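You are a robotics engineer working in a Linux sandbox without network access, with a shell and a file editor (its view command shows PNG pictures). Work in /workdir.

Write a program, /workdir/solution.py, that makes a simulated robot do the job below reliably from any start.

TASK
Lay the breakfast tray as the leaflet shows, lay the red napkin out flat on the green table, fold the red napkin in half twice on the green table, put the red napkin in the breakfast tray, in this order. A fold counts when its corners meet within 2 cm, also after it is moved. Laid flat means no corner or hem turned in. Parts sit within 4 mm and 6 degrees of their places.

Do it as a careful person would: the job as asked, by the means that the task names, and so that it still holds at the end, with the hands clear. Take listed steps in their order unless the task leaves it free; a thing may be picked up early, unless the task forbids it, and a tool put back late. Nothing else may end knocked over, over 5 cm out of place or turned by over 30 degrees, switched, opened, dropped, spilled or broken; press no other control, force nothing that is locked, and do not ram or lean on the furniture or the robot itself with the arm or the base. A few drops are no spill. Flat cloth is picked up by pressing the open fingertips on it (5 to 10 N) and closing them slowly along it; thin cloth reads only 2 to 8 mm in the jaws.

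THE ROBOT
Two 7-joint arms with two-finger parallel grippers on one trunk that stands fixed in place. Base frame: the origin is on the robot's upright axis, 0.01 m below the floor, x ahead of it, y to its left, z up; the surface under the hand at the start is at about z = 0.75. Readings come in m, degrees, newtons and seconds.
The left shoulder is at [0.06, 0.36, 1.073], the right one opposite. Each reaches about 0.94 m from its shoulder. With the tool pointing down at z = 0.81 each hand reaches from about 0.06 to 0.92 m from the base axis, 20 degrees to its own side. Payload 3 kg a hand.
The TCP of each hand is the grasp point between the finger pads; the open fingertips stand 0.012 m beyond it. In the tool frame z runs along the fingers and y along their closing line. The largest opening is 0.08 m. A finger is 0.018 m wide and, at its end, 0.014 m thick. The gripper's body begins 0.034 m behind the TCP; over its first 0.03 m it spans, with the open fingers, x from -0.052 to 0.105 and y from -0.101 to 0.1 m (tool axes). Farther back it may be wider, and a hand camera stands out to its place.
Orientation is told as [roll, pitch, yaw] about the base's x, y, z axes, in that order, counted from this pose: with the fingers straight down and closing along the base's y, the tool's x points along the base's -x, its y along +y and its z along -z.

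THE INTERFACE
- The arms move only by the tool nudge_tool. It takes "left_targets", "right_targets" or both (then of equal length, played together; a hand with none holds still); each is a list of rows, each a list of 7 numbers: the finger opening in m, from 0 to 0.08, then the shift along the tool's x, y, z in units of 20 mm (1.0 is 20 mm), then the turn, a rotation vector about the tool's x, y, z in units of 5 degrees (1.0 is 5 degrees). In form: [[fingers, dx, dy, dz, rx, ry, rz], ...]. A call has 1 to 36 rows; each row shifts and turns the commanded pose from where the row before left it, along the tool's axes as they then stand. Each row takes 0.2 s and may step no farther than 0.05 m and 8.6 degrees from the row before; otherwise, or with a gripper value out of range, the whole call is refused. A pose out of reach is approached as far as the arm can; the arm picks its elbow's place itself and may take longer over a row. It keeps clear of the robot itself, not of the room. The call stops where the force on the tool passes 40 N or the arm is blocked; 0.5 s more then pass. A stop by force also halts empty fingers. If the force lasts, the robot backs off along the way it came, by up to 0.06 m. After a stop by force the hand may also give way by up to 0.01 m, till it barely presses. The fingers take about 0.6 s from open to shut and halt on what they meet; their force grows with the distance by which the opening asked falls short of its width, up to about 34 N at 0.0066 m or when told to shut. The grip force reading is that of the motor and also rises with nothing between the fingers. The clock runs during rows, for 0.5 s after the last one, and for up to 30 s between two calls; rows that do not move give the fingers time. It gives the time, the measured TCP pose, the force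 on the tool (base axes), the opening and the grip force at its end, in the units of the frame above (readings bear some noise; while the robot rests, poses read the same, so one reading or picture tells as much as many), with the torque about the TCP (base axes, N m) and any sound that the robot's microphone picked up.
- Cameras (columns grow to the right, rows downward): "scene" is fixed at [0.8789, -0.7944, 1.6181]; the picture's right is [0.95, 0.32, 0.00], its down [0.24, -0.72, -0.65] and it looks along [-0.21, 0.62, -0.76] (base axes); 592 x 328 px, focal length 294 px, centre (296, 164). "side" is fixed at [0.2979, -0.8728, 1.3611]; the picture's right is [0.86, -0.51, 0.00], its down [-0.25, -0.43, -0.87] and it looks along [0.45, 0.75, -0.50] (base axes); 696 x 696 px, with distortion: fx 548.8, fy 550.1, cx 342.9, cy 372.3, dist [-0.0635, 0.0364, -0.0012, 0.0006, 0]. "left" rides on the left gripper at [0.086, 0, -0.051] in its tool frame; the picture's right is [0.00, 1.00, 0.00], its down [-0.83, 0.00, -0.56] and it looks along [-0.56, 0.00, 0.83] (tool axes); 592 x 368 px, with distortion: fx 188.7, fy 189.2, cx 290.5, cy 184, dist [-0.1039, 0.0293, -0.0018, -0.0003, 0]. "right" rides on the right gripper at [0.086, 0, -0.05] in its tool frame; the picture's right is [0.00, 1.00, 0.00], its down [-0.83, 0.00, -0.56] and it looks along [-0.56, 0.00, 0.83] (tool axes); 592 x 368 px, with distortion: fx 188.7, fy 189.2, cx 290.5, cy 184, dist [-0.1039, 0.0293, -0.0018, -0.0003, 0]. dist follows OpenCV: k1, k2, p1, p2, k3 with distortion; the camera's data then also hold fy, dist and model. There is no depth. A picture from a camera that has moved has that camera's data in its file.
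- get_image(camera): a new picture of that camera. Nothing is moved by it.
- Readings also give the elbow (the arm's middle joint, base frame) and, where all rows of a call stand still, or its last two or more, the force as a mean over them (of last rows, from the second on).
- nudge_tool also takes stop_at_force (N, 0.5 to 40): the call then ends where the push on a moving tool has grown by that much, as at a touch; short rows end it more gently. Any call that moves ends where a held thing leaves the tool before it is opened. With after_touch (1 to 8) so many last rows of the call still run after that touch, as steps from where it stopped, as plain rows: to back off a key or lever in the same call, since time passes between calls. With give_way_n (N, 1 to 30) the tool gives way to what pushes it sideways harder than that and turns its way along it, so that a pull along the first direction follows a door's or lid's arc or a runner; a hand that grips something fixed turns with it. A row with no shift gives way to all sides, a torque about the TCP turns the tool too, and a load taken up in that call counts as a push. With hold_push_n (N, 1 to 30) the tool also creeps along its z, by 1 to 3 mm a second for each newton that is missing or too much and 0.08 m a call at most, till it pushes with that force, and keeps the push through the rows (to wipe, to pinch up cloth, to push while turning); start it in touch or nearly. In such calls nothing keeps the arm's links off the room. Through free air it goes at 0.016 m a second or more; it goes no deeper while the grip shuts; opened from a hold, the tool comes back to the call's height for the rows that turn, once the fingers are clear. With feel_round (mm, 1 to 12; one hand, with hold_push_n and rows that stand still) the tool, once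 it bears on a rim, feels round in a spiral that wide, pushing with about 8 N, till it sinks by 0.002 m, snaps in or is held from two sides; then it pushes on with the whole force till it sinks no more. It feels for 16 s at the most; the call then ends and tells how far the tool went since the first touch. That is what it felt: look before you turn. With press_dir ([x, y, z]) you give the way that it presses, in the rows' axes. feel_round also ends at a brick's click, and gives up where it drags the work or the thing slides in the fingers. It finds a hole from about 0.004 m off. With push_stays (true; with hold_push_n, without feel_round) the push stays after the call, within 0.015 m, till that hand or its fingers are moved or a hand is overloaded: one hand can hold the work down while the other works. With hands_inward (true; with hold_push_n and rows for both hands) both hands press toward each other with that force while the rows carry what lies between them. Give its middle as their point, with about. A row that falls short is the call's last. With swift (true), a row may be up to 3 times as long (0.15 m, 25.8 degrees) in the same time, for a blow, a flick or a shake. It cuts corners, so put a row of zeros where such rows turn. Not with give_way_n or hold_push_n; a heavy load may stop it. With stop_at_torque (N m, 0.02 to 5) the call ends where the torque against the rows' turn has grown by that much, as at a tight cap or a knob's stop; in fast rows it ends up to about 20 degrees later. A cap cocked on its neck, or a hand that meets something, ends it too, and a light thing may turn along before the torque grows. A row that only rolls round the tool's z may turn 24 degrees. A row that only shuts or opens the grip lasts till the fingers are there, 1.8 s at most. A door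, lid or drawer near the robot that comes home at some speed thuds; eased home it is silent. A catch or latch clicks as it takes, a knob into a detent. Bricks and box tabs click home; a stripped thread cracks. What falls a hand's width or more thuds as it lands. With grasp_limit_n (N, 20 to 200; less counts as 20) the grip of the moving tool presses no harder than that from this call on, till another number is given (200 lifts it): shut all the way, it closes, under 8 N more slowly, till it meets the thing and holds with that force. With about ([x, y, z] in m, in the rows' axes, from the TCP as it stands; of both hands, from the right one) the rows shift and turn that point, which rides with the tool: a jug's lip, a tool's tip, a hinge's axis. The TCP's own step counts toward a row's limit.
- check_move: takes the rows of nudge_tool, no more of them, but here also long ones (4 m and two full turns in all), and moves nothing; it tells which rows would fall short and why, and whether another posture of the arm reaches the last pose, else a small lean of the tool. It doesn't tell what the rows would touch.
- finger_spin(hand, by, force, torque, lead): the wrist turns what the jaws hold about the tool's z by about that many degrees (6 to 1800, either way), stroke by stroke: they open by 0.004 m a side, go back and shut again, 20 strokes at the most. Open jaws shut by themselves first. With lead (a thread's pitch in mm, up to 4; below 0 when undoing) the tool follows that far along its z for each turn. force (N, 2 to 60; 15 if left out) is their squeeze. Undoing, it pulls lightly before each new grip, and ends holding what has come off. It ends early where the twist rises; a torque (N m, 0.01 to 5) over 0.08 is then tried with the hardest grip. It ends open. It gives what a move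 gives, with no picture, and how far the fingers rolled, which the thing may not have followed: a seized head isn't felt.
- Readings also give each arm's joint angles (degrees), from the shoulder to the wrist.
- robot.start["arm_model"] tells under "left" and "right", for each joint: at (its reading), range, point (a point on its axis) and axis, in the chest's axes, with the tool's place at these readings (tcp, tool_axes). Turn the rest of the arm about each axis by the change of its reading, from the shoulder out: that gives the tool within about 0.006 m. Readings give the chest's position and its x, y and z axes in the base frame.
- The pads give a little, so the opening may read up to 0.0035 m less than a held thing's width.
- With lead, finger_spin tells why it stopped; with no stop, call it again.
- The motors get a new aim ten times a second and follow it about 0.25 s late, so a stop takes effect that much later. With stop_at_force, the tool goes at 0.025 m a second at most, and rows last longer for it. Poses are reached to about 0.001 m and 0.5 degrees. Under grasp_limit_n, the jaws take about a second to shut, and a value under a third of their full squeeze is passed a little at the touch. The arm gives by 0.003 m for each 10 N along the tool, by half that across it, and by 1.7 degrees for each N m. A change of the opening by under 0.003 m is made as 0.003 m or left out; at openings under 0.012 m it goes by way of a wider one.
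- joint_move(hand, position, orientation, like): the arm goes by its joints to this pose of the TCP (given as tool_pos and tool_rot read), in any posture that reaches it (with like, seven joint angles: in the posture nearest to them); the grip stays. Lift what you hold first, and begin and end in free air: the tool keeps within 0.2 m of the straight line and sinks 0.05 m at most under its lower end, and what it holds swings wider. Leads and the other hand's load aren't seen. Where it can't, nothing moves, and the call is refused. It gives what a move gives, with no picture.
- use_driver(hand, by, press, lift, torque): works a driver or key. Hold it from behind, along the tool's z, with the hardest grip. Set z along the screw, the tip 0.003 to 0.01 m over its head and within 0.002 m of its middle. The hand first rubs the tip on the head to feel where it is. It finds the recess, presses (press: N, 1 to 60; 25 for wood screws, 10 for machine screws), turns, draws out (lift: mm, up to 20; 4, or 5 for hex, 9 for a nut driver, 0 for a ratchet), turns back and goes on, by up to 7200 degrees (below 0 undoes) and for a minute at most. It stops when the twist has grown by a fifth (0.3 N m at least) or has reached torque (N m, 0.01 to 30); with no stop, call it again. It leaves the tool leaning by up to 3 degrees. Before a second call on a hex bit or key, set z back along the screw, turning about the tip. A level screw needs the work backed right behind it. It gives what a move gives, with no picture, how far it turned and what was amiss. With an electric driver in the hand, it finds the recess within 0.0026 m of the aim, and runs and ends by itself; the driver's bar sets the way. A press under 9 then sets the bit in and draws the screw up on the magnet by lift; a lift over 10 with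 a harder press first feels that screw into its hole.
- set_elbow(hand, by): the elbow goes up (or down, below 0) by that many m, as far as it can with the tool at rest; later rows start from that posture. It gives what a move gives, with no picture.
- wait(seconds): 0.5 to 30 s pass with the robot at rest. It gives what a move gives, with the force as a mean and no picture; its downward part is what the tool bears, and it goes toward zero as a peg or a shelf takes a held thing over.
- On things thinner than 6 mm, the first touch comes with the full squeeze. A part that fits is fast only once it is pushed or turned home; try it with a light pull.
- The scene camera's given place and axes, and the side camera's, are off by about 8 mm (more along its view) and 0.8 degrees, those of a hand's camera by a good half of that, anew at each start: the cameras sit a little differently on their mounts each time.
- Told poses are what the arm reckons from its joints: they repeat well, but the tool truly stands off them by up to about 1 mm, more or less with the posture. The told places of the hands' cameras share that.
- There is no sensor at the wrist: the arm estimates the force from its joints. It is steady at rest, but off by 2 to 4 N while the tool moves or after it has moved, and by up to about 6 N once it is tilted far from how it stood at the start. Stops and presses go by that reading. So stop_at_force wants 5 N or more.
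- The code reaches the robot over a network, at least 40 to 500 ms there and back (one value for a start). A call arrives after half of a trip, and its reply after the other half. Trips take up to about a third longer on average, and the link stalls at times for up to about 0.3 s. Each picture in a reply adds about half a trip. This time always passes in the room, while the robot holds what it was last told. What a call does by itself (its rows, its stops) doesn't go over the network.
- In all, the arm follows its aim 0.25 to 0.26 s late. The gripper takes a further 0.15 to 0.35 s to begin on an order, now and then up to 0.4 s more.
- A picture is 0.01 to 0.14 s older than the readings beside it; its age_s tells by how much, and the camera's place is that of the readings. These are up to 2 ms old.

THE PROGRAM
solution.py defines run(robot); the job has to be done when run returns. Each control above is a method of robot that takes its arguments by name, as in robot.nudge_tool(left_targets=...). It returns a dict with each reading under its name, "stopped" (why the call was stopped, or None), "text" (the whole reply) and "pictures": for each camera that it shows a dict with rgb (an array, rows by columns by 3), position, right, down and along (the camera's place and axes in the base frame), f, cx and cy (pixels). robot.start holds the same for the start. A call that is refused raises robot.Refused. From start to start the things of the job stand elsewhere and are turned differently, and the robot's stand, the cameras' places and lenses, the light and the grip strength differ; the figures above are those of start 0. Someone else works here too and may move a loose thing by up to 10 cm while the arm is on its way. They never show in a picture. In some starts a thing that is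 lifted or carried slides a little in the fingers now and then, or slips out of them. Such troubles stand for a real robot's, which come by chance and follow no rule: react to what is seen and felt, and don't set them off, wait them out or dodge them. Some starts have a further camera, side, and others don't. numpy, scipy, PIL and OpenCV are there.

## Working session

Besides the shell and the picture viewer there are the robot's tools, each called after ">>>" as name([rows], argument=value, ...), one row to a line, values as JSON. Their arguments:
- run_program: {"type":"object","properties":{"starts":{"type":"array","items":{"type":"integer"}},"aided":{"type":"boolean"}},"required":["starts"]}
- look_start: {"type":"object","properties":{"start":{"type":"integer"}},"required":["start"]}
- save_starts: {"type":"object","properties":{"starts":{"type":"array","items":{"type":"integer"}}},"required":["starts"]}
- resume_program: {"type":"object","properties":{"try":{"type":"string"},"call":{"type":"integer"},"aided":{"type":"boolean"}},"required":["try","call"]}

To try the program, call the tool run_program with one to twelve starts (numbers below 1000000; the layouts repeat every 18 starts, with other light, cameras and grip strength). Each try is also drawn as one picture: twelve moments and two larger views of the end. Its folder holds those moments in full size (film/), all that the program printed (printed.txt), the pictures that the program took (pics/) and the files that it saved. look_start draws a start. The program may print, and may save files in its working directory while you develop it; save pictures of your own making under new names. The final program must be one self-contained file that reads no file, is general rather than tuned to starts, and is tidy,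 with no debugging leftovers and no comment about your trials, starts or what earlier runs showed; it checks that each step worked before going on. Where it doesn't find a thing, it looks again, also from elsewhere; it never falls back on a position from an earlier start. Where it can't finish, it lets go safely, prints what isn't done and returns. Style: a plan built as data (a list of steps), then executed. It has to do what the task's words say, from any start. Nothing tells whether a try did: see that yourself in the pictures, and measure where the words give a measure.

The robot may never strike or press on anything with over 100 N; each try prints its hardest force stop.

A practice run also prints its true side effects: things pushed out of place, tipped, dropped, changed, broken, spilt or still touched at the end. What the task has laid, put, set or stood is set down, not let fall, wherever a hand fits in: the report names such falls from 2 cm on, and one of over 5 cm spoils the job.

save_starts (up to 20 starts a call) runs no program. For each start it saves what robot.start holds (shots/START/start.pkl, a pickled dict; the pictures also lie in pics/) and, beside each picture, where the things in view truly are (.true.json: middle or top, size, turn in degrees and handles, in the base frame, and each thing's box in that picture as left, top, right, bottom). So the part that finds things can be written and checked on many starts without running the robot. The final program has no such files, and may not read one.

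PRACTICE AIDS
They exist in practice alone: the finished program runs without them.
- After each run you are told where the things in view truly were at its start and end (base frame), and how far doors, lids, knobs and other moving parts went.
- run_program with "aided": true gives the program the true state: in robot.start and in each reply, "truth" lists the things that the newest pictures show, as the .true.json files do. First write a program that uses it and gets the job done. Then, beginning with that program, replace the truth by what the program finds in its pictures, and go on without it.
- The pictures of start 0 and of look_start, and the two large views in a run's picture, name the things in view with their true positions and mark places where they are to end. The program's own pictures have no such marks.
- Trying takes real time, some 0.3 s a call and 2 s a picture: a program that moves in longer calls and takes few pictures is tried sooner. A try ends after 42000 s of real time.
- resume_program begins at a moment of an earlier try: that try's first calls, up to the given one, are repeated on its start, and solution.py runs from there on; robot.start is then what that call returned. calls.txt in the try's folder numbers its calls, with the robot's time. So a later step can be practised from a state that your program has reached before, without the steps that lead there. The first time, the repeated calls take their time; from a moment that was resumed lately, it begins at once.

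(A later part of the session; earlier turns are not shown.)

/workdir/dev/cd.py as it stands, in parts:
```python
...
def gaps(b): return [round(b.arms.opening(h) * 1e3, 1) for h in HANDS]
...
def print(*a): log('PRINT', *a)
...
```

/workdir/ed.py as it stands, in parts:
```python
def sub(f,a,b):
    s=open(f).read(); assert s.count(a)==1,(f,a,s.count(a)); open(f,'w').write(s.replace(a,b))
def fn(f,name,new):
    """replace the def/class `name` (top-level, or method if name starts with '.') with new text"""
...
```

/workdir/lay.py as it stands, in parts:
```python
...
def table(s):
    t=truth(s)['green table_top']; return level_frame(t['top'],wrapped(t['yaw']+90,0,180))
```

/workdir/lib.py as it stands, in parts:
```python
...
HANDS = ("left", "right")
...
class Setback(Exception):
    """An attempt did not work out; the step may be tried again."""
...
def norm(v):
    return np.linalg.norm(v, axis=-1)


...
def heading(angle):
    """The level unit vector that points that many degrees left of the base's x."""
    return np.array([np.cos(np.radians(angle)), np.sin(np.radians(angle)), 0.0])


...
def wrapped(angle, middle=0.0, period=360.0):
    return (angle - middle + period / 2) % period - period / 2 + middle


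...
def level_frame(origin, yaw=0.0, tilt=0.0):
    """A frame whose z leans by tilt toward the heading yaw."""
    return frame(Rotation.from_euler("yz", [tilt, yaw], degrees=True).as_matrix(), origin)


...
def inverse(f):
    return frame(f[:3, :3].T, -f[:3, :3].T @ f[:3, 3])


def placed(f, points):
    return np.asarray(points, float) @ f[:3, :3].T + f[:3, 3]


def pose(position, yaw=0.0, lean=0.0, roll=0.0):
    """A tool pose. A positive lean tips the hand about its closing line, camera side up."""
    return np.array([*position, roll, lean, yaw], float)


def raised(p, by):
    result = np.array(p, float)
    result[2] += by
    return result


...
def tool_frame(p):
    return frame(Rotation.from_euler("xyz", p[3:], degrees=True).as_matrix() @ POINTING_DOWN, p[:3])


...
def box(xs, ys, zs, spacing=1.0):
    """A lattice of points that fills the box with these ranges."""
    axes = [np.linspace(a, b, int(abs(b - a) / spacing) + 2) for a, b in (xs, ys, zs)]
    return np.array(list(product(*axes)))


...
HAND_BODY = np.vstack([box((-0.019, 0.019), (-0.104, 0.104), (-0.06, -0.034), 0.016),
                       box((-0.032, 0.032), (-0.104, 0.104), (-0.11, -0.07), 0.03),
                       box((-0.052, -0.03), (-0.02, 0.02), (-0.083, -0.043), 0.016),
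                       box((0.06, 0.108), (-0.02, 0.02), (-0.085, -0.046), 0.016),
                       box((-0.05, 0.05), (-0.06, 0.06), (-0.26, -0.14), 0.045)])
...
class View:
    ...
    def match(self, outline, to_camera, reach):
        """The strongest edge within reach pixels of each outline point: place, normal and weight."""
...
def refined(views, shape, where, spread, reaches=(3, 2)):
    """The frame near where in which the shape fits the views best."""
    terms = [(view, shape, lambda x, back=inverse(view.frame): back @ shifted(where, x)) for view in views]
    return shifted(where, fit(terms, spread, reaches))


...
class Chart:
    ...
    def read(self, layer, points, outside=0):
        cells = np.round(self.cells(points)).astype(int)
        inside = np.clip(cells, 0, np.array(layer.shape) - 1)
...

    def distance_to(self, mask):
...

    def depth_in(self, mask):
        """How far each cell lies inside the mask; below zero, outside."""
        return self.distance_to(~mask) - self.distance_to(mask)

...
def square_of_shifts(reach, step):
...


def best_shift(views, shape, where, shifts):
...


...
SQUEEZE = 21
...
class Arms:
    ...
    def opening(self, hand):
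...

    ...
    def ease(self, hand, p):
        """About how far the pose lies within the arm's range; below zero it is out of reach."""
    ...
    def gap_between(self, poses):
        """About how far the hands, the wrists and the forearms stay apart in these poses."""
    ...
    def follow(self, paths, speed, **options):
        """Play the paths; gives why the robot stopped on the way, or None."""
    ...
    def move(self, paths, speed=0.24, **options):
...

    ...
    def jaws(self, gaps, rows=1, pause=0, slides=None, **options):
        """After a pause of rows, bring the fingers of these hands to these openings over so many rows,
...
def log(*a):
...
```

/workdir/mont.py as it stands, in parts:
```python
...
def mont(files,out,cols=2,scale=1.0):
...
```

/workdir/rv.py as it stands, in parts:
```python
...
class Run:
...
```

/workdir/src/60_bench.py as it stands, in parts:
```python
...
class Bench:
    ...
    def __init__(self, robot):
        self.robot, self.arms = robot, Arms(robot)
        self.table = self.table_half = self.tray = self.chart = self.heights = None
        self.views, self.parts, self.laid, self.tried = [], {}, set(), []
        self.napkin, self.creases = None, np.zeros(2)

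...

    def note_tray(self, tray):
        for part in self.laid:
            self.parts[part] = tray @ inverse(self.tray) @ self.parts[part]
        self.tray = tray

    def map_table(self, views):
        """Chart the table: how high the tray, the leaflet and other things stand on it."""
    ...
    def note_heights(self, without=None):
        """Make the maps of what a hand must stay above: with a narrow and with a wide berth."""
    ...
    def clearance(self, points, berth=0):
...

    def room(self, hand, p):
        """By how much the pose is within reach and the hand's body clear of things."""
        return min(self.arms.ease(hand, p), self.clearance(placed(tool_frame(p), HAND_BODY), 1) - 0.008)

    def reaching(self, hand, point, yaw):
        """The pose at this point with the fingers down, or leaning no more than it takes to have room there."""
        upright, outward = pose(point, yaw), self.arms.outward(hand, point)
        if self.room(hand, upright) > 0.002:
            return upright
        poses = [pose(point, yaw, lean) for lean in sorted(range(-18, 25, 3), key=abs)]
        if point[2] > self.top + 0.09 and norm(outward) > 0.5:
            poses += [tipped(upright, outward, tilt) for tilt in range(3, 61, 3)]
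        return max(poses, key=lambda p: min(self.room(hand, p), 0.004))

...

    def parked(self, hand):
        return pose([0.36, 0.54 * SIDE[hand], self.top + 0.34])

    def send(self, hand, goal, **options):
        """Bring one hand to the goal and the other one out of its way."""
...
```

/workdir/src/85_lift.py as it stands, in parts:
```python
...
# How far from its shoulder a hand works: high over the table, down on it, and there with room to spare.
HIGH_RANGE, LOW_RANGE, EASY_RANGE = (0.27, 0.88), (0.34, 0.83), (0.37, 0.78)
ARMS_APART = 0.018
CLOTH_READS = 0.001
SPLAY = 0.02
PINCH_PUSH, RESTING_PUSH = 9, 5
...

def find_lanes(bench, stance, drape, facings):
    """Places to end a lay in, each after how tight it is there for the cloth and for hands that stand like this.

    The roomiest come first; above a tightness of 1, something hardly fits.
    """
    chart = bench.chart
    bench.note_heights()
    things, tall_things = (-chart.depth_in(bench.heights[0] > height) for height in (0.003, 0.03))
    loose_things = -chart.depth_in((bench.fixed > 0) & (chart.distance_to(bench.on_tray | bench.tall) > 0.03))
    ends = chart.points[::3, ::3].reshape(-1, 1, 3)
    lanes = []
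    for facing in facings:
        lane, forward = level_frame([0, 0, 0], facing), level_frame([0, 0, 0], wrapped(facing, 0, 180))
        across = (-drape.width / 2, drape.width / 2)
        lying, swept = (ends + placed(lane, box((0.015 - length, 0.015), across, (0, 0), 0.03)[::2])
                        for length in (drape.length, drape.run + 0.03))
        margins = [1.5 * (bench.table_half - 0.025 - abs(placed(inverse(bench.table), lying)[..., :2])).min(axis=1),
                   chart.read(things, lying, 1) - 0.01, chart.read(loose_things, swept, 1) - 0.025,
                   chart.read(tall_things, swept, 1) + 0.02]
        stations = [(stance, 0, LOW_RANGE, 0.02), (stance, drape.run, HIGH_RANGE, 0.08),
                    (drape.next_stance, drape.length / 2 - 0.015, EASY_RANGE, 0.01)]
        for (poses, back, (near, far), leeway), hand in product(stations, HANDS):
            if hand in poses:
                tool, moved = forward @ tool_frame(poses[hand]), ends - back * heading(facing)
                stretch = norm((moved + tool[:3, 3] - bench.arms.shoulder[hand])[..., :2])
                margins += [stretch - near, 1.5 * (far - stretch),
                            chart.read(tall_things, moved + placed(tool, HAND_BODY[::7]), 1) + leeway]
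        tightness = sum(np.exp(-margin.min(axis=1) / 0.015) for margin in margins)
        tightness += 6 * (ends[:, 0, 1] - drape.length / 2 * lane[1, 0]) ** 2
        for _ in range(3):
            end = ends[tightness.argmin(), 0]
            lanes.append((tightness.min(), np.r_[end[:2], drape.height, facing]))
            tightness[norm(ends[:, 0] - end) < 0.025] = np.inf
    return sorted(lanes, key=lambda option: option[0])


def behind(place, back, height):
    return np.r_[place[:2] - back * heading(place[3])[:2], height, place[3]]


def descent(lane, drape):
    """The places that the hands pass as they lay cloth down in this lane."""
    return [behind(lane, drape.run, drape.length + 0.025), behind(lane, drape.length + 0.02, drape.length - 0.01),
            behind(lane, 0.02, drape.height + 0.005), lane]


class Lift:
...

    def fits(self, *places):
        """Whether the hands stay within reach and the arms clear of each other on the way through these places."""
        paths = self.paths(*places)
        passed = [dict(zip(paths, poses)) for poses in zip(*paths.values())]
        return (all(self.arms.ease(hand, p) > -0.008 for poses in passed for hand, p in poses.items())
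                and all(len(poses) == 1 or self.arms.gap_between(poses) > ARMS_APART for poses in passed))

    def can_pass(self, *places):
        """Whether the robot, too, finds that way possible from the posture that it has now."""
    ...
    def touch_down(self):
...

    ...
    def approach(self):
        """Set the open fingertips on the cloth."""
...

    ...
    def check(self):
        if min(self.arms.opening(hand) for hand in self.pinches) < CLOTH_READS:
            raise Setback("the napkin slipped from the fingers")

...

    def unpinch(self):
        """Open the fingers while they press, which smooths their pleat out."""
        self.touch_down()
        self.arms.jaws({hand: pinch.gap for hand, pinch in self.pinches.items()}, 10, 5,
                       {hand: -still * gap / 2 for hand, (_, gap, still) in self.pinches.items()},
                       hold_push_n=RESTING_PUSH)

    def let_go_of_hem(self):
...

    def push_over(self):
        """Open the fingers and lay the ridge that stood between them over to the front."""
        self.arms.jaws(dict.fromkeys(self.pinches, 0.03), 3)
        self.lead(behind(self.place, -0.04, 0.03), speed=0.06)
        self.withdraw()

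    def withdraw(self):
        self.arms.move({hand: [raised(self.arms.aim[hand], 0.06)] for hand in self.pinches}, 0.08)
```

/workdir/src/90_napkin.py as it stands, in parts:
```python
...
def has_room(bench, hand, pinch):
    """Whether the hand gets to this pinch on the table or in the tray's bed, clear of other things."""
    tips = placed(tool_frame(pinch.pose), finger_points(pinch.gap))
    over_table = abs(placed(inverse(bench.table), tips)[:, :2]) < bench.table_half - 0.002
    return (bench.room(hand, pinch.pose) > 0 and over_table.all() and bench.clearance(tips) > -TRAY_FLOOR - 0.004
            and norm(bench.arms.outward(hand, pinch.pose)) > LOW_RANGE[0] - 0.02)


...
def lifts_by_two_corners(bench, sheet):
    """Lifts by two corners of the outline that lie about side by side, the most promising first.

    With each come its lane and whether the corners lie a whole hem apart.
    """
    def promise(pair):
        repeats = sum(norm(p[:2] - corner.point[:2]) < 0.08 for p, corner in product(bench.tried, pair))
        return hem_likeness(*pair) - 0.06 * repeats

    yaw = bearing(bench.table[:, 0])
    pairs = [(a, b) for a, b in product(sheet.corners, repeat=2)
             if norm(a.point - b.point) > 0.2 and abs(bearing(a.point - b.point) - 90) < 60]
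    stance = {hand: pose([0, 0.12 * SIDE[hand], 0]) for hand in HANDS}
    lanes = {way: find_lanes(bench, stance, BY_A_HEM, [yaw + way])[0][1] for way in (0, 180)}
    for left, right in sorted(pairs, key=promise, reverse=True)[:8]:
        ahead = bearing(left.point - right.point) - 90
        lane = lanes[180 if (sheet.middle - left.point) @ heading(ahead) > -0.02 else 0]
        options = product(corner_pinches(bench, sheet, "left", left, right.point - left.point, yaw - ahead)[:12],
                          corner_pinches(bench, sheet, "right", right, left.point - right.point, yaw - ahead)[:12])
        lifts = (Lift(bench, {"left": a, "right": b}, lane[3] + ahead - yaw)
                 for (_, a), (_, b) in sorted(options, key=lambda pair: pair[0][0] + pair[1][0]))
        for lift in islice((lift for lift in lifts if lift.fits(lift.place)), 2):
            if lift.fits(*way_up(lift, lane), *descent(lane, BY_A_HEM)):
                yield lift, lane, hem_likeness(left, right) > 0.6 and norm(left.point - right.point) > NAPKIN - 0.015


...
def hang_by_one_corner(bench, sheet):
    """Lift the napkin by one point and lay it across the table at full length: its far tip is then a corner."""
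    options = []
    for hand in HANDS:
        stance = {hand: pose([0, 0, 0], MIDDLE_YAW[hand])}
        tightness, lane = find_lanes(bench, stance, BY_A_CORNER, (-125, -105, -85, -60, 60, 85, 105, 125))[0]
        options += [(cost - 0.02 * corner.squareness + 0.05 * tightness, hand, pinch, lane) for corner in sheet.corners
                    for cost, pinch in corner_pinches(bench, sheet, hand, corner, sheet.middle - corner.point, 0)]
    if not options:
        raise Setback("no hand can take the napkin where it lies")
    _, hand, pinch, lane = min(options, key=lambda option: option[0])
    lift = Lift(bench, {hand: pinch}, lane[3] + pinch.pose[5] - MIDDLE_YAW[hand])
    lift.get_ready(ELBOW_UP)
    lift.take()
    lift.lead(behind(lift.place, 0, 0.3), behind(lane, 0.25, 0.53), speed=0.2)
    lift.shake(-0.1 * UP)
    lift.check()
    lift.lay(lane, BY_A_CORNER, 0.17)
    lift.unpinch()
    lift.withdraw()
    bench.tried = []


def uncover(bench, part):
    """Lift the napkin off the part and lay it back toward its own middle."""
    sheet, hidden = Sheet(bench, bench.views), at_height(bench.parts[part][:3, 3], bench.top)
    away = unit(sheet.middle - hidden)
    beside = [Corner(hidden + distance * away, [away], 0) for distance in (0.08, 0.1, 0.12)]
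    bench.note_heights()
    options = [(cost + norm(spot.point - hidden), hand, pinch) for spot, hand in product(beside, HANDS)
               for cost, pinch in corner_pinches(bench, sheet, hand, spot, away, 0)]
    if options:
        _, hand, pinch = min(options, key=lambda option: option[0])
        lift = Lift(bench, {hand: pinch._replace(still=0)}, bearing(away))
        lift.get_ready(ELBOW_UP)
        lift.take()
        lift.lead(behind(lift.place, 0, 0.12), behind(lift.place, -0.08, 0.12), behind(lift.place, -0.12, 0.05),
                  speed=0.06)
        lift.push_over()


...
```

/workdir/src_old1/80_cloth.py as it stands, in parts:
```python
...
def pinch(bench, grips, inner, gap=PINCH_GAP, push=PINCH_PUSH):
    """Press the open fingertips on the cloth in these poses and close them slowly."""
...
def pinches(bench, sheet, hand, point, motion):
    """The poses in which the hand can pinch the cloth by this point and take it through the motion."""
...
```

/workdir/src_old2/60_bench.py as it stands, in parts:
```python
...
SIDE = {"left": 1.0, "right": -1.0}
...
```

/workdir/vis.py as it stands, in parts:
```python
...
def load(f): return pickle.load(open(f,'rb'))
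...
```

```bash
cd /workdir && cat rv.py | head -40; sed -n 41,58p src/30_view.py; sed -n 111,123p src/30_view.py; python3 - <<'E'
from rv import *
r=Run('runs/051_start31')
ks=[k for k in sorted(r.D['pics']) if 450<k<486]; print([(k,r.D['pics'][k]['cam']) for k in ks])
E
```

```text
"""load a run's pictures as Views: R=Run(folder); R.view(n) with n the spy's call number"""
import pickle,glob,os,numpy as np,cv2
from PIL import Image
import lib
from lib import *
from mont import mont
lib.log=lambda *a:None
class Run:
    def __init__(s,d):
        s.d=d; s.D=D=pickle.load(open(d+'/data.pkl','rb'))
        files=sorted([f for f in glob.glob(d+'/pics/*.png') if not os.path.basename(f).startswith('000_')],key=lambda f:int(os.path.basename(f).split('_')[0]))
        ks=sorted(D['pics']); files=files[-len(ks):]
        s.file=dict(zip(ks,files)); s.pics=D['pics']
        s.mount={}
        for h,(t,e) in D['mount'].items(): s.mount[h]=Mount(t); s.mount[h].error=e
        s.table,s.half,s.tray=D['table'],D['half'],D['tray']
    def view(s,n):
        p=dict(s.pics[n]); c=p['cam']; assert c in s.file[n],(c,s.file[n])
        p['rgb']=np.array(Image.open(s.file[n]).convert('RGB'))
        return View(p,s.mount.get(c),float(np.clip(p['read'].get(c+'_finger_gap',.08),0,.08)))
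    def truth(s,n): return s.pics[n]['truth']
    def true(s,n,part):
        t=s.truth(n).get(TRUE[part]); return None if t is None else level_frame(t['centre'],t['yaw']-90,t['tilt'])
def draw(v,items,centre=None,half=60,S=5):
    im=v.rgb.astype(np.uint8)
    if centre is None: x0=y0=0; 
    else:
        c=v.project(np.array(centre)); x0=int(np.clip(c[0]-half,0,im.shape[1]-2*half)); y0=int(np.clip(c[1]-half,0,im.shape[0]-2*half)); im=im[y0:y0+2*half,x0:x0+2*half]
    im=cv2.resize(im,None,fx=S,fy=S,interpolation=cv2.INTER_CUBIC)
    for it in items:
        if len(it)==3: shape,where,col=it; P=placed(where,shape(placed(inverse(where),v.eye)).points)
        else: P,col=it
        for p in v.project(np.array(P,float)): cv2.circle(im,(int((p[0]-x0+.5)*S),int((p[1]-y0+.5)*S)),2,col,-1)
    return im
class FakeArms(Arms):
    def __init__(s):
        s.shoulder={'left':np.array([.06,.36,1.073]),'right':np.array([.06,-.36,1.073])}
def bench_of(R,views):
    b=Bench.__new__(Bench); b.arms=FakeArms(); b.table,b.table_half,b.tray=R.table,R.half,R.tray; b.parts={}; b.tried=[]; b.laid=set(); b.creases=np.zeros(2); b.map_table(views); return b
def chart_pic(b):
    def find_colours(self):
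        """A mask for each colour. Tints are counted from the table's green, which takes out the cast."""
        r, g, b = cv2.split(np.log(cv2.GaussianBlur(self.rgb, (0, 0), 0.7) + 4))
        table = (g - r > 0.1) & (g - b > 0.15)
        usual = [np.median(c[table]) for c in (r - g, b - g)] if table.sum() > 500 else [-0.24, -0.3]
        red, blue = r - g - np.float32(usual[0]), b - g - np.float32(usual[1])
        green = (red < 0.2) & (abs(blue) < 0.19) & (red + blue < 0.28)
        levels = np.clip(100 + 500 * red * green, 0, 255).astype(np.uint8)
        redder = red - (cv2.medianBlur(levels, 61) - 100.0) / 500 > 0.09
        cloth = (red > 0.5) & (blue > 0.14 - 0.6 * np.maximum(red - 0.8, 0))
        masks = {"green": green, "red": cloth,
                 "foreign": (redder | ~green) & ~cloth,
                 "blue": (blue > 0.15) & (red < blue - 0.05),
                 "gold": (red > 0.2) & (blue < -0.4),
                 "wood": (red > 0.45) & (blue < 0.14) & ~cloth,
                 "white": redder & (red < 0.6) & (blue > -0.15) & (blue < red + 0.05) | (g > np.log(250))}
        self.masks = {name: mask.astype(np.float32) for name, mask in masks.items()}

    def support(self, shape, where, shifts=np.zeros((1, 3))):
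        """How much of the shape's outline lies on edges, and how much of it shows, for each shift."""
        outline = shape(placed(inverse(where), self.eye))
        to_camera = inverse(self.frame)
        points = placed(to_camera, placed(where, outline.points) + shifts[:, None])
        pixels, out = self.trace(points, outline.tangents @ (to_camera @ where)[:3, :3].T)
        gx, gy = (sample(slope, pixels) for slope in self.slopes)
        across = norm(gx * out[..., :1] + gy * out[..., 1:])
        along = norm(gx * out[..., 1:] - gy * out[..., :1])
        shown = self.shows(pixels) & (sample(self.masks["red"], pixels - 2.5 * out) < 0.5)
        strength = np.maximum(across - 2 * along, 0) / (across + 0.04)
        return (strength * shown).mean(axis=1), shown.mean(axis=1)

[(451, 'right'), (454, 'right'), (456, 'left'), (457, 'right'), (465, 'right'), (475, 'left'), (476, 'right'), (480, 'left'), (481, 'right'), (483, 'left'), (484, 'right')]
```

```bash
cd /workdir && python3 - <<'E'
from rv import *
r=Run('runs/051_start31')
mont([np.array(Image.open(r.file[k]).convert('RGB')) for k in (454,465,476,484)],'pics/a.png',2,1.1)
E
sed -n 142,147p src/30_view.py; grep -n "TRAY_" src/20_shapes.py | head; grep -n "def tray_border" -A22 src/20_shapes.py
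```

```text
def support(views, shape, where, shifts=np.zeros((1, 3))):
    """The share of the shape's outline that lies on edges in these views, for each shift."""
    on_edges, shown = np.sum([view.support(shape, where, shifts) for view in views], axis=0)
    return on_edges / np.maximum(shown, 0.6)


21:TRAY_HALF = np.array([0.158, 0.124])
22:TRAY_TOP, TRAY_FLOOR = 0.018, 0.006
23:TRAY_BED, TRAY_BED_HALF = np.array([-0.034, 0.0, TRAY_FLOOR]), 0.118
53:        depth, half = abs(out[:2]) @ TRAY_HALF, abs(along[:2]) @ TRAY_HALF - 0.01
54:        middle = out * depth + UP * (0.0 if eye @ out > depth else TRAY_TOP)
60:    rims = [(circle(radius, TRAY_TOP, 28), [x, y, 0]) for x, y, radius in WELLS]
49:def tray_border(eye):
50-    pieces = []
51-    for out in map(heading, (0, 90, 180, 270)):
52-        along = np.cross(UP, out)
53-        depth, half = abs(out[:2]) @ TRAY_HALF, abs(along[:2]) @ TRAY_HALF - 0.01
54-        middle = out * depth + UP * (0.0 if eye @ out > depth else TRAY_TOP)
55-        pieces.append((np.linspace(middle - along * half, middle + along * half, 32), along, GREENER))
56-    return joined(pieces)
57-
58-
59-def well_rims(eye):
60-    rims = [(circle(radius, TRAY_TOP, 28), [x, y, 0]) for x, y, radius in WELLS]
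61-    return joined([(points + middle, tangents, BRIGHTER) for (points, tangents), middle in rims])
62-
63-
64-def tray_outline(eye):
65-    return joined([tray_border(eye), well_rims(eye)])
66-
67-
68-class Part:
69-    """A round part. Its frame has the origin at half height and z along the axis."""
70-
71-    def __init__(self, name, colour, pieces, grip_height, lying, rim=True):
```

View /workdir/pics/a.png

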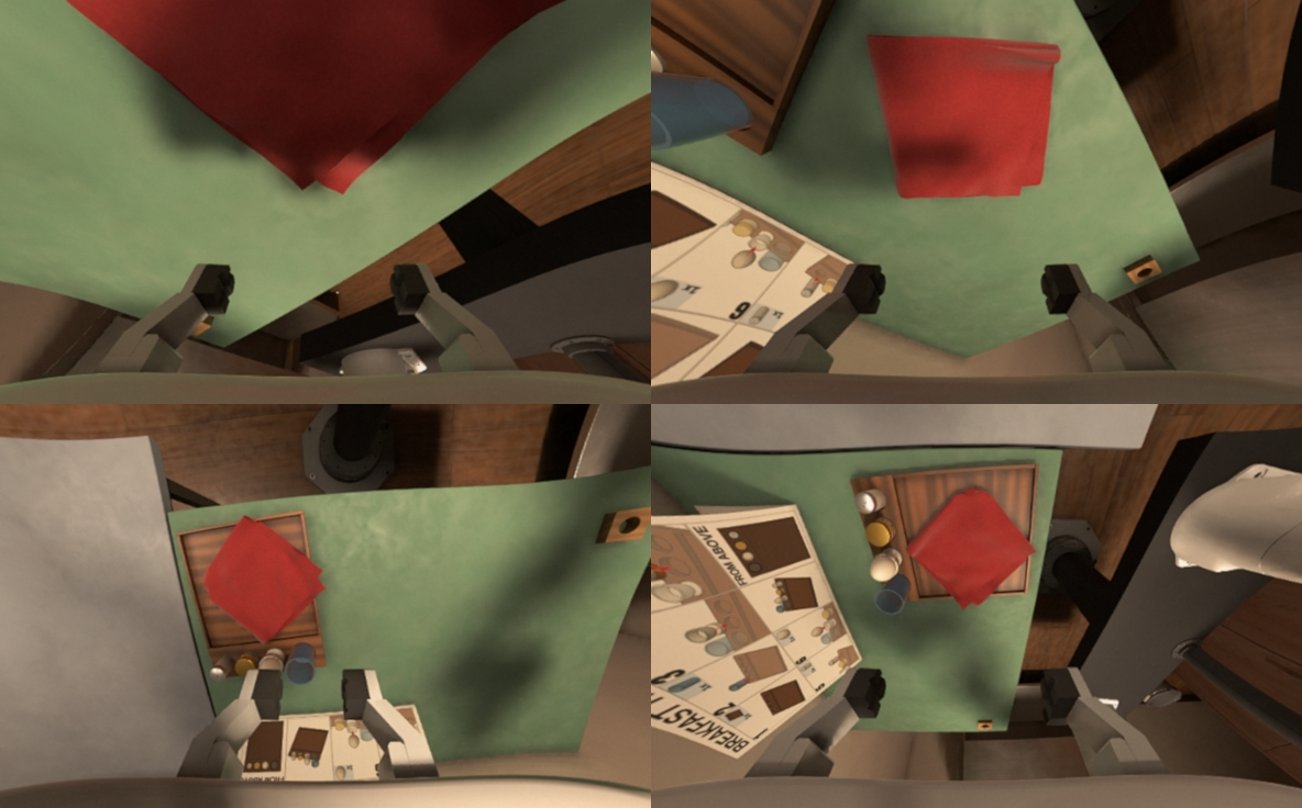

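```bash
cd /workdir && cat > t10.py <<'E'
"""endgame lays: face, held own corners, grips -> result"""
import sys,glob,re,ast,numpy as np,collections
rows=[]
for d in sorted(sum([glob.glob(f'runs/{r}_*') for r in sys.argv[1:]],[])):
    last=None; pin=[]; kind=None
    for l in open(d+'/log.txt'):
        if '] sheet' in l and '[[' in l:
            m=re.search(r'sheet \[(.*?)\] (\d+) (\(.*\))',l); o,op,_=ast.literal_eval(m.group(3)); o=np.array(o); sides=np.array(m.group(1).split(),int); st=int(m.group(2))
            if kind and len(pin)==2 and last is not None and all(p[2]!='MISS' for p in pin):
                ids=[int(np.linalg.norm(last[:,:2]-p[0],axis=1).argmin()) for p in pin]; dist=[np.linalg.norm(last[i,:2]-p[0]) for i,p in zip(ids,pin)]
                if max(dist)<70 and (ids[0]-ids[1])%2 and np.linalg.norm(last[ids[0]]-last[ids[1]])>340:
                    v=last[ids[0]]-last[ids[1]]; hb=np.degrees(np.arctan2(v[1],v[0]))
                    g=''.join(sorted('L' if a<20 else 'X' if a>70 else 's' for a in [abs((p[1]+90-hb+90)%180-90) for p in pin]))
                    face='+' if np.cross(o[1]-o[0],o[2]-o[1])[2]>0 else '-'
                    rows.append((g,kind,face,''.join(map(str,sorted(i+1 for i in ids))),st<11 and abs(sides-364).max()<16.5,op,d[5:]+':'+l.split()[0][1:]))
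            last=o; pin=[]; kind=None
        elif 'HANG2' in l: kind=' '.join(l.split()[3:-1]); pin=[]
        elif 'PINCH' in l: m=re.search(r'gap \S+ (\S+) (\[.*?\]) yaw (\S+)',l); pin.append((np.array(ast.literal_eval(m.group(2))),int(m.group(3)),m.group(1)))
        elif 'PRINT' in l: kind=None
for key in ((0,1),(0,2,3)):
    G=collections.defaultdict(list)
    for r in rows: G[tuple(r[k] for k in key)].append(r)
    for k in sorted(G):
        if len(key)==2 or k[0] in('LL','XX'): print(*k,f'{sum(r[4] for r in G[k])}/{len(G[k])}',' '.join(f'{r[5]*100:.0f}' for r in G[k]))
    print()
E
python3 t10.py 051
```

```text
LL calm 5/18 98 93 87 88 93 90 96 98 96 99 95 94 51 96 97 97 98 97
LL slack 0/1 81
LL taut 6/29 99 88 83 88 93 93 93 92 89 92 93 94 90 90 97 99 92 96 98 89 85 93 92 83 92 97 88 88 96
LX calm 0/2 93 87
LX slack 1/4 91 96 83 80
LX taut 0/2 82 96
Ls calm 1/6 89 81 96 97 46 94
Ls slack 0/9 75 94 67 87 47 84 88 75 83
Ls taut 0/8 93 95 80 87 95 84 81 88
ss slack 0/2 47 65
ss taut 0/1 79

LL + 12 1/7 88 83 92 93 96 92 99
LL + 14 3/4 97 99 85 96
LL + 23 0/15 88 93 93 93 93 92 87 89 88 92 93 94 93 90 90
LL + 34 4/9 99 98 98 94 96 83 92 97 97
LL - 12 1/1 95
LL - 14 0/3 98 88 88
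LL - 23 2/6 90 96 96 89 81 97
LL - 34 0/3 51 97 98
```

```bash
cd /workdir && cp -r src src_old5 && python3 - <<'E'
from ed import *
B,C,L,N,P='src/60_bench.py','src/80_cloth.py','src/85_lift.py','src/90_napkin.py','src/95_plan.py'
fn(B,'.room','''
    def room(self, hand, p):
        """By how much the pose is within reach, and the hand's body clear of things and of the wall behind."""
        body = placed(tool_frame(p), HAND_BODY)
        return min(self.arms.ease(hand, p), self.clearance(body, 1) - 0.008, self.before_wall(body).min())

    def before_wall(self, points):
        return self.table_half[0] - 0.005 - (points - self.table[:3, 3]) @ self.table[:3, 0]
''')
sub(B,'if self.room(hand, upright) > 0.002:','if self.room(hand, upright) > 0.004:')
sub(B,'min(self.room(hand, p), 0.004))','min(self.room(hand, p), 0.006))')
fn(B,'.parked','''
    def parked(self, hand):
        return pose([0.36, min(0.54 * SIDE[hand], max(self.table[1, 3] + 0.6, 0.36)), self.top + 0.34])
''')
sub(B,'''    def note_tray(self, tray):''','''    def follow_tray(self, views):
        """Measure the tray anew by what shows of its border, in case it was nudged."""
        turned = [self.tray @ level_frame([0, 0, 0], turn) for turn in range(-9, 10, 3)]
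        score, tray = max((best_shift(views, tray_border, tray, square_of_shifts(0.045, 0.003)) for tray in turned),
                          key=lambda result: result[0])
        if score < 0.25:
            raise Setback("the tray is not in view")
        self.note_tray(refined(views, tray_border, tray, [0.005, 0.005, 0, 0, 0, 2], (4, 2)))
        self.map_table(self.views)

    def note_tray(self, tray):''')
sub(B,'self.napkin, self.creases = None, np.zeros(2)','self.napkin, self.creases, self.lays = None, np.zeros(2), []')

sub(L,'HIGH_RANGE, LOW_RANGE, EASY_RANGE = (0.27, 0.88), (0.34, 0.83), (0.37, 0.78)','HIGH_RANGE, LOW_RANGE, EASY_RANGE = (0.27, 0.88), (0.37, 0.82), (0.39, 0.78)')
fn(L,'find_lanes','''
def find_lanes(bench, stance, drape, facings):
    """Places to end a lay in, each after how tight it is there for the cloth and for hands that stand like this.

    The roomiest come first; above a tightness of 1, something hardly fits.
    """
    def off(mask):
        distances = -chart.depth_in(mask)
        return lambda points: chart.read(distances, points, 1)

    def on_table(points):
        return 1.5 * (bench.table_half - 0.025 - abs(placed(inverse(bench.table), points)[:, :2])).min(axis=1)

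    def least(margin, offsets):
        return np.min([margin(ends + offset) for offset in offsets], axis=0)

    chart = bench.chart
    bench.note_heights()
    off_things, off_tall_things = off(bench.heights[0] > 0.003), off(bench.heights[0] > 0.03)
    off_loose_things = off((bench.fixed > 0) & (chart.distance_to(bench.on_tray | bench.tall) > 0.03))
    ends = chart.points[::3, ::3].reshape(-1, 3)
    lanes = []
    for facing in facings:
        lane, forward = level_frame([0, 0, 0], facing), level_frame([0, 0, 0], wrapped(facing, 0, 180))
        across = (-drape.width / 2, drape.width / 2)
        lying, swept = (placed(lane, box((0.015 - length, 0.015), across, (0, 0), 0.03)[::2])
                        for length in (drape.length, drape.run + 0.03))
        margins = [least(on_table, lying), least(off_things, lying) - 0.01, least(off_loose_things, swept) - 0.025,
                   least(off_tall_things, swept) + 0.02]
        stations = [(stance, 0, LOW_RANGE, 0.02), (stance, drape.run, HIGH_RANGE, 0.08),
                    (drape.next_stance, drape.length / 2 - 0.015, EASY_RANGE, 0.01)]
        for (poses, back, (near, far), leeway), hand in product(stations, HANDS):
            if hand in poses:
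                tool = level_frame(-back * heading(facing)) @ forward @ tool_frame(poses[hand])
                stretch = norm((ends + tool[:3, 3] - bench.arms.shoulder[hand])[:, :2])
                body = placed(tool, HAND_BODY[::7])
                margins += [stretch - near, 1.5 * (far - stretch), least(off_tall_things, body) + leeway,
                            2 * least(bench.before_wall, body) - 0.02]
        tightness = np.exp(-np.array(margins) / 0.015).sum(axis=0)
        tightness += 6 * (ends[:, 1] - drape.length / 2 * lane[1, 0]) ** 2
        for _ in range(3):
            end = ends[tightness.argmin()]
            lanes.append((tightness.min(), np.r_[end[:2], drape.height, facing]))
            tightness[norm(ends - end) < 0.025] = np.inf
    return sorted(lanes, key=lambda option: option[0])
''')
fn(L,'descent','''
def descent(lane, drape):
    """The places that the hands pass as they lay cloth down in this lane."""
    return [behind(lane, drape.run, drape.length + 0.025), behind(lane, drape.run - 0.01, drape.length + 0.003),
            behind(lane, drape.length - 0.03, drape.length - 0.04), behind(lane, 0.02, drape.height + 0.005), lane]
''')
fn(L,'.fits','''
    def fits(self, *places):
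        """Whether the hands have room and the arms keep clear of each other on the way through these places."""
        paths = self.paths(*places)
        passed = [dict(zip(paths, poses)) for poses in zip(*paths.values())]
        return (all(self.bench.room(hand, p) > -0.008 for poses in passed for hand, p in poses.items())
                and all(len(poses) == 1 or self.arms.gap_between(poses) > ARMS_APART for poses in passed))
''')
fn(L,'.take','''
    def slide_fingers(self, gaps, rows, pause, **options):
        """Bring the pressing fingertips to these openings; those that are to keep their place do so."""
        slides = {hand: pinch.still * (self.arms.gap[hand] - gaps[hand]) / 2 for hand, pinch in self.pinches.items()}
        self.arms.jaws(gaps, rows, pause, slides, **options)

    def close(self, push):
        self.slide_fingers(dict.fromkeys(self.pinches, 0.0), 12, 7, hold_push_n=push, grasp_limit_n=SQUEEZE)
        self.arms.follow({hand: [raised(self.arms.aim[hand], 0.008)] for hand in self.pinches}, 0.02)

    def take(self, push=PINCH_PUSH):
        """Press the open fingertips on the cloth, close them slowly along it and make sure that they hold it."""
        bench = self.bench
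        earlier, bench.tried = bench.tried, bench.tried + [pinch.pose for pinch in self.pinches.values()]
        self.approach()
        self.close(push)
        self.way_in = {hand: [] for hand in self.pinches}
        missed = [pinch.pose for hand, pinch in self.pinches.items()
                  if not CLOTH_READS[0] < self.arms.opening(hand) < CLOTH_READS[1]]
        if missed:
            bench.tried = earlier + missed
            self.unpinch()
            self.withdraw()
            raise Setback("the fingers did not catch the napkin")
''')
sub(L,'CLOTH_READS = 0.001','CLOTH_READS = (0.001, 0.02)')
sub(L,'for hand in self.pinches) < CLOTH_READS:','for hand in self.pinches) < CLOTH_READS[0]:')
fn(L,'.unpinch','''
    def unpinch(self):
        """Loosen the fingers, then open them while they press, which smooths their pleat out."""
        self.touch_down()
        self.arms.jaws(dict.fromkeys(self.pinches, 0.012), 2)
        self.slide_fingers({hand: pinch.gap for hand, pinch in self.pinches.items()}, 10, 5, hold_push_n=RESTING_PUSH)
''')
fn(L,'.push_over','''
    def push_over(self):
        """Open the fingers and lay the ridge that stood between them over to the front."""
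        self.arms.jaws(dict.fromkeys(self.pinches, 0.03), 3)
        self.arms.follow(self.paths(behind(self.place, -0.04, 0.03)), 0.06)
        self.withdraw()
''')
sub(L,'self.arms.move({hand: [raised(self.arms.aim[hand], 0.06)] for hand in self.pinches}, 0.08)','self.arms.follow({hand: [raised(self.arms.aim[hand], 0.06)] for hand in self.pinches}, 0.08)')
sub(N,'> LOW_RANGE[0] - 0.02)','> LOW_RANGE[0] - 0.01)')
E
python3 t4.py 051 | cut -c1-150 | head -50; cat dev/e8.py | tail -25 | cut -c1-200
```

```text
1 761 row 3 (l 243 [(0, 'SETBACK in lay stopped in row 3 (left hand): the for')]
20 677 row 6 (l 65 [(1, 'PINCH l gap 0.048 21.6 [-274, 213] yaw 16 lean 0 sw ')]
20 692 row 9 (l 61 [(4, 'PINCH l gap 0.048 47.9 [-270, 214] yaw 16 lean 0 sw ')]
20 706 row 5 (l 64 [(1, 'PINCH l gap 0.048 22.0 [-272, 212] yaw 16 lean 0 sw ')]
20 742 row 4 (l 52 [(1, 'PINCH l gap 0.048 17.3 [-301, 192] yaw 4 lean 0 sw 2')]
20 757 row 4 (l 57 [(1, 'PINCH l gap 0.048 16.9 [-302, 191] yaw 5 lean 0 sw 2')]
20 770 row 4 (l 90 [(1, 'PINCH l gap 0.048 15.8 [-303, 188] yaw 4 lean 0 sw 2')]
20 786 row 5 (l 78 [(4, 'PINCH l gap 0.048 MISS [-301, 189] yaw 5 lean 0 sw 0')]
20 800 row 11 (r 58 [(4, 'PINCH r gap 0.048 MISS [-308, -96] yaw 11 lean 0 sw ')]
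20 804 row 1 (l 49 [(0, 'PINCH l gap 0.048 47.5 [-297, 196] yaw 6 lean 0 sw 1')]
20 814 row 9 (l 53 [(1, 'PINCH l gap 0.048 20.9 [-296, 198] yaw 6 lean 0 sw 3')]
20 830 row 6 (l 58 [(4, 'PINCH l gap 0.048 MISS [-296, 195] yaw 5 lean 0 sw 0')]
27 285 row 9 (r 54 [(1, 'PINCH r gap 0.06 23.0 [-286, -43] yaw 98 lean 0 sw 0')]
27 291 row 10 (l 51 [(8, 'sheet [186  76 146 139] 24 ([[-132, 9, 10], [-210, 1')]
27 632 row 6 (l 59 [(4, 'PINCH l gap 0.06 MISS [-328, 159] yaw 3 lean 0 sw 1')]
28 764 row 5 (r 74 [(4, 'PINCH r gap 0.048 MISS [-222, 134] yaw -7 lean 0 sw ')]
28 778 row 6 (r 47 [(4, 'PINCH r gap 0.06 MISS [-206, 132] yaw 26 lean 0 sw 1')]
3 331 row 7 (r 58 [(0, 'PINCH r gap 0.048 MISS [167, 118] yaw 12 lean -15 sw')]
3 345 row 10 (l 107 [(0, 'SETBACK in lay stopped in row 10 (left hand): the fo')]
31 655 row 11 (l 68 [(1, 'PINCH l gap 0.06 5.6 [-289, 194] yaw -118 lean 0 sw ')]
34 541 row 8 (r 60 [(4, 'PINCH r gap 0.06 MISS [-265, 63] yaw 36 lean 0 sw 0')]
34 555 row 7 (r 58 [(4, 'PINCH r gap 0.06 MISS [-285, 94] yaw 33 lean 0 sw 1')]
34 883 row 7 (r 52 [(4, 'PINCH r gap 0.06 MISS [-264, 49] yaw 40 lean 0 sw 1')]
aborted 0 0 clean 0 0
    log('T1', g, grips(b), round(own()[:, 2].max() - b.top, 2))
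    back = P.get('back', 0); drape = Drape(.33, .37, .36, lane[2])
    l.lay(lane, drape, 0.15); shot(b, 'right')
    if P['rel'] == 'hem': l.let_go_of_hem(d)
    if P['rel'] == 'back':
        l.set_apart(d - P.get('in', 0)); l.lead(behind(lane, back, FINGERTIP + 0.01), speed=0.06); shot(b, 'right'); l.unpinch()
        arms.follow({h: [arms.aim[h] + np.r_[(back + lane[2] - .02) * heading(lane[3]) + SIDE[h] * P.get('in', 0) / 2 * heading(lane[3] + 90), 0, 0, 0]] for h in HANDS}, 0.04, hold_push_n=RESTING_PUSH
    if P['rel'] == 'roll':
        l.lead(behind(lane, back, FINGERTIP + 0.01), speed=0.06); shot(b, 'right'); l.touch_down(); fw = heading(lane[3])
        arms.jaws(dict.fromkeys(HANDS, .05), 8, 4, {h: .025 * np.sign(fw @ heading(arms.aim[h][5] + 90)) for h in HANDS}, hold_push_n=4)
        def rolled(h, angle, ahead):
            p = arms.aim[h]; tip = [0, .034 * np.sign(fw @ heading(p[5] + 90)), FINGERTIP]; q = tipped(p, -fw, angle)
            q[:3] += placed(tool_frame(p), tip) - placed(tool_frame(q), tip) + ahead * fw; return q
        log('T3', arms.follow({h: [rolled(h, 7, .008), rolled(h, 14, .016), rolled(h, 14, P['pull'])] for h in HANDS}, 0.03, hold_push_n=4))
    if P['rel'] == 'wipe':
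        arms.jaws(dict.fromkeys(HANDS, P.get('open', .03)), 3); shot(b, 'right'); l.lead(behind(lane, -0.02, P['low']), behind(lane, -0.08, P['low']), speed=0.06)
    l.withdraw(); shot(b, 'right'); shot(b, 'left')
def run(robot):
    P = variant(); b = restored(robot, '034_start7'); b.map_table(b.look_from_above()); b.napkin = tp(b, -.05, .1); s = look_at_napkin(b)
    for k in range(P.get('n', 3)):
        try: trial(b, P, s, P.get('near', 0))
        except Setback as e: log('T9', e); free_hands(b)
        s = look_at_napkin(b); v = verdict(b, s); log('T2', v)
        if v[1] > 30 or min(v[0]) < 310: break
run = spied(run)
```

```bash
cd /workdir && cat > t11.py <<'E'
"""pinches by distance from the shoulder: force stops and misses"""
import sys,glob,re,ast,pickle,numpy as np
R=[]
for d in sorted(sum([glob.glob(f'runs/{r}_*') for r in sys.argv[1:]],[])):
    try: D=pickle.load(open(d+'/data.pkl','rb'))
    except OSError: continue
    J=dict(D['joints']); stop={}
    for l in open(d+'/log.txt'):
        m=re.match(r'\[(\d+) .*stopped in row \d+ \((.).*the force',l)
        if m and 'passed' in l: stop[m.group(2)]=int(m.group(1))
        m=re.match(r'\[(\d+) .*PINCH (.) gap \S+ (\S+) (\[.*?\])',l)
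        if m:
            n,h=int(m.group(1)),m.group(2); p=D['table'][:2,:2]@np.array(ast.literal_eval(m.group(4)))/1e3+D['table'][:2,3]
            r=np.linalg.norm(p-[.06,.36 if h=='l' else -.36]); s=n-stop.get(h,-99)<7
            R.append((r,s,m.group(3)=='MISS'))
            if s: print(d[9:],h,round(r,3),p.round(2),np.round(J[stop[h]][('left' if h=='l' else 'right')+'_joint angles']))
R=np.array(R)
for a,b in zip(e:=[.3,.34,.36,.38,.4,.45,.55,.65,.75,.9],e[1:]):
    k=(R[:,0]>=a)&(R[:,0]<b); print(a,b,k.sum(),'stops',int(R[k,1].sum()),'miss',int(R[k,2].sum()))
E
python3 t11.py 051; python3 - <<'E'
import pickle,glob
s=pickle.load(open(sorted(glob.glob('/workdir/shots/*/start.pkl'))[0],'rb'))
m=s['arm_model']['left']; print([j['range'] for j in (m['joints'] if isinstance(m,dict) and 'joints' in m else [])] or m)
E
```

```text
start20 l 0.344 [0.33 0.15] [ 33.  16.   1. 163. -14.   1.  64.]
start20 l 0.346 [0.34 0.15] [ 30.  17.   1. 162. -21.   2.  69.]
start20 l 0.346 [0.33 0.15] [ 29.  17.   3. 162. -21.   2.  69.]
start20 l 0.342 [0.31 0.13] [ 35.  17.   2. 162. -26.   2.  68.]
start20 l 0.343 [0.31 0.12] [ 33.  17.   3. 162. -28.   2.  70.]
start20 l 0.345 [0.31 0.12] [ 33.  17.   3. 161. -30.   2.  71.]
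start20 l 0.345 [0.31 0.12] [ 37.  17.   2. 162. -17.   2.  62.]
start20 l 0.342 [0.31 0.13] [ 34.  16.  -1. 164. -26.  -1.  65.]
start20 r 0.353 [ 0.35 -0.16] [ 31.  17.   1. 161. -12.   2.  33.]
start20 l 0.341 [0.31 0.13] [ 31.  17.   3. 161. -34.   2.  73.]
start20 l 0.343 [0.31 0.13] [ 36.  17.   2. 162. -19.   1.  61.]
start27 r 0.39 [ 0.37 -0.12] [ 36.  19.   1. 155.  -0.   6. -61.]
start27 l 0.379 [0.31 0.08] [ 34.  20.   8. 156. -28.   6.  72.]
start28 r 0.322 [ 0.34 -0.2 ] [ 29.  20.  -6. 164. -26.  -4.  56.]
start28 r 0.335 [ 0.36 -0.21] [ 25.  20.  -4. 162. -26.  -3.  21.]
start3 r 0.818 [0.76 0.06] [ 24.  38.   8.  80. -10.  56.  24.]
start31 l 0.382 [0.42 0.24] [ 14.  19.   3. 155. -11.   6. -90.]
start34 r 0.342 [ 0.35 -0.18] [ 29.  20.  -1. 161. -18.  -1.  10.]
start34 r 0.346 [ 0.33 -0.15] [ 34.  20.  -1. 161. -21.  -1.  21.]
start34 r 0.335 [ 0.35 -0.19] [ 26.  20.  -3. 162. -27.  -2.  10.]
0.3 0.34 4 stops 3 miss 4
0.34 0.36 23 stops 13 miss 6
0.36 0.38 17 stops 1 miss 3
0.38 0.4 20 stops 2 miss 0
0.4 0.45 54 stops 0 miss 5
0.45 0.55 134 stops 0 miss 6
0.55 0.65 122 stops 0 miss 4
0.65 0.75 101 stops 0 miss 4
0.75 0.9 46 stops 1 miss 4
{'at': [5.17, 4.04, 4.05, 125.4, -0.41, 50.7, 9.5], 'range': [[-164.0, 164.0], [-99.0, 99.0], [-164.0, 164.0], [6.0, 174.0], [-164.0, 164.0], [-33.0, 179.0], [-209.0, 119.0]], 'point': [[0.06, 0.36, 0.0], [0.06, 0.36, 0.0], [0.0822, 0.358, 0.3152], [0.1634, 0.3448, 0.3094], [0.5078, 0.288, 0.1292], [0.5078, 0.288, 0.1292], [0.5943, 0.2736, 0.022]], 'axis': [[0.0, 0.0, -1.0], [0.0901, 0.9959, 0.0], [-0.0702, 0.0064, -0.9975], [0.1601, 0.9871, -0.005], [-0.7619, 0.1268, 0.6351], [0.1646, 0.9864, 0.0006], [0.0021, -0.0009, 1.0]], 'slides': [False, False, False, False, False, False, False], 'tcp': [0.5941, 0.2737, -0.078], 'tool_axes':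 [[-1.0, -0.0004, 0.0021], [-0.0004, 1.0, 0.0009], [-0.0021, 0.0009, -1.0]]}
```

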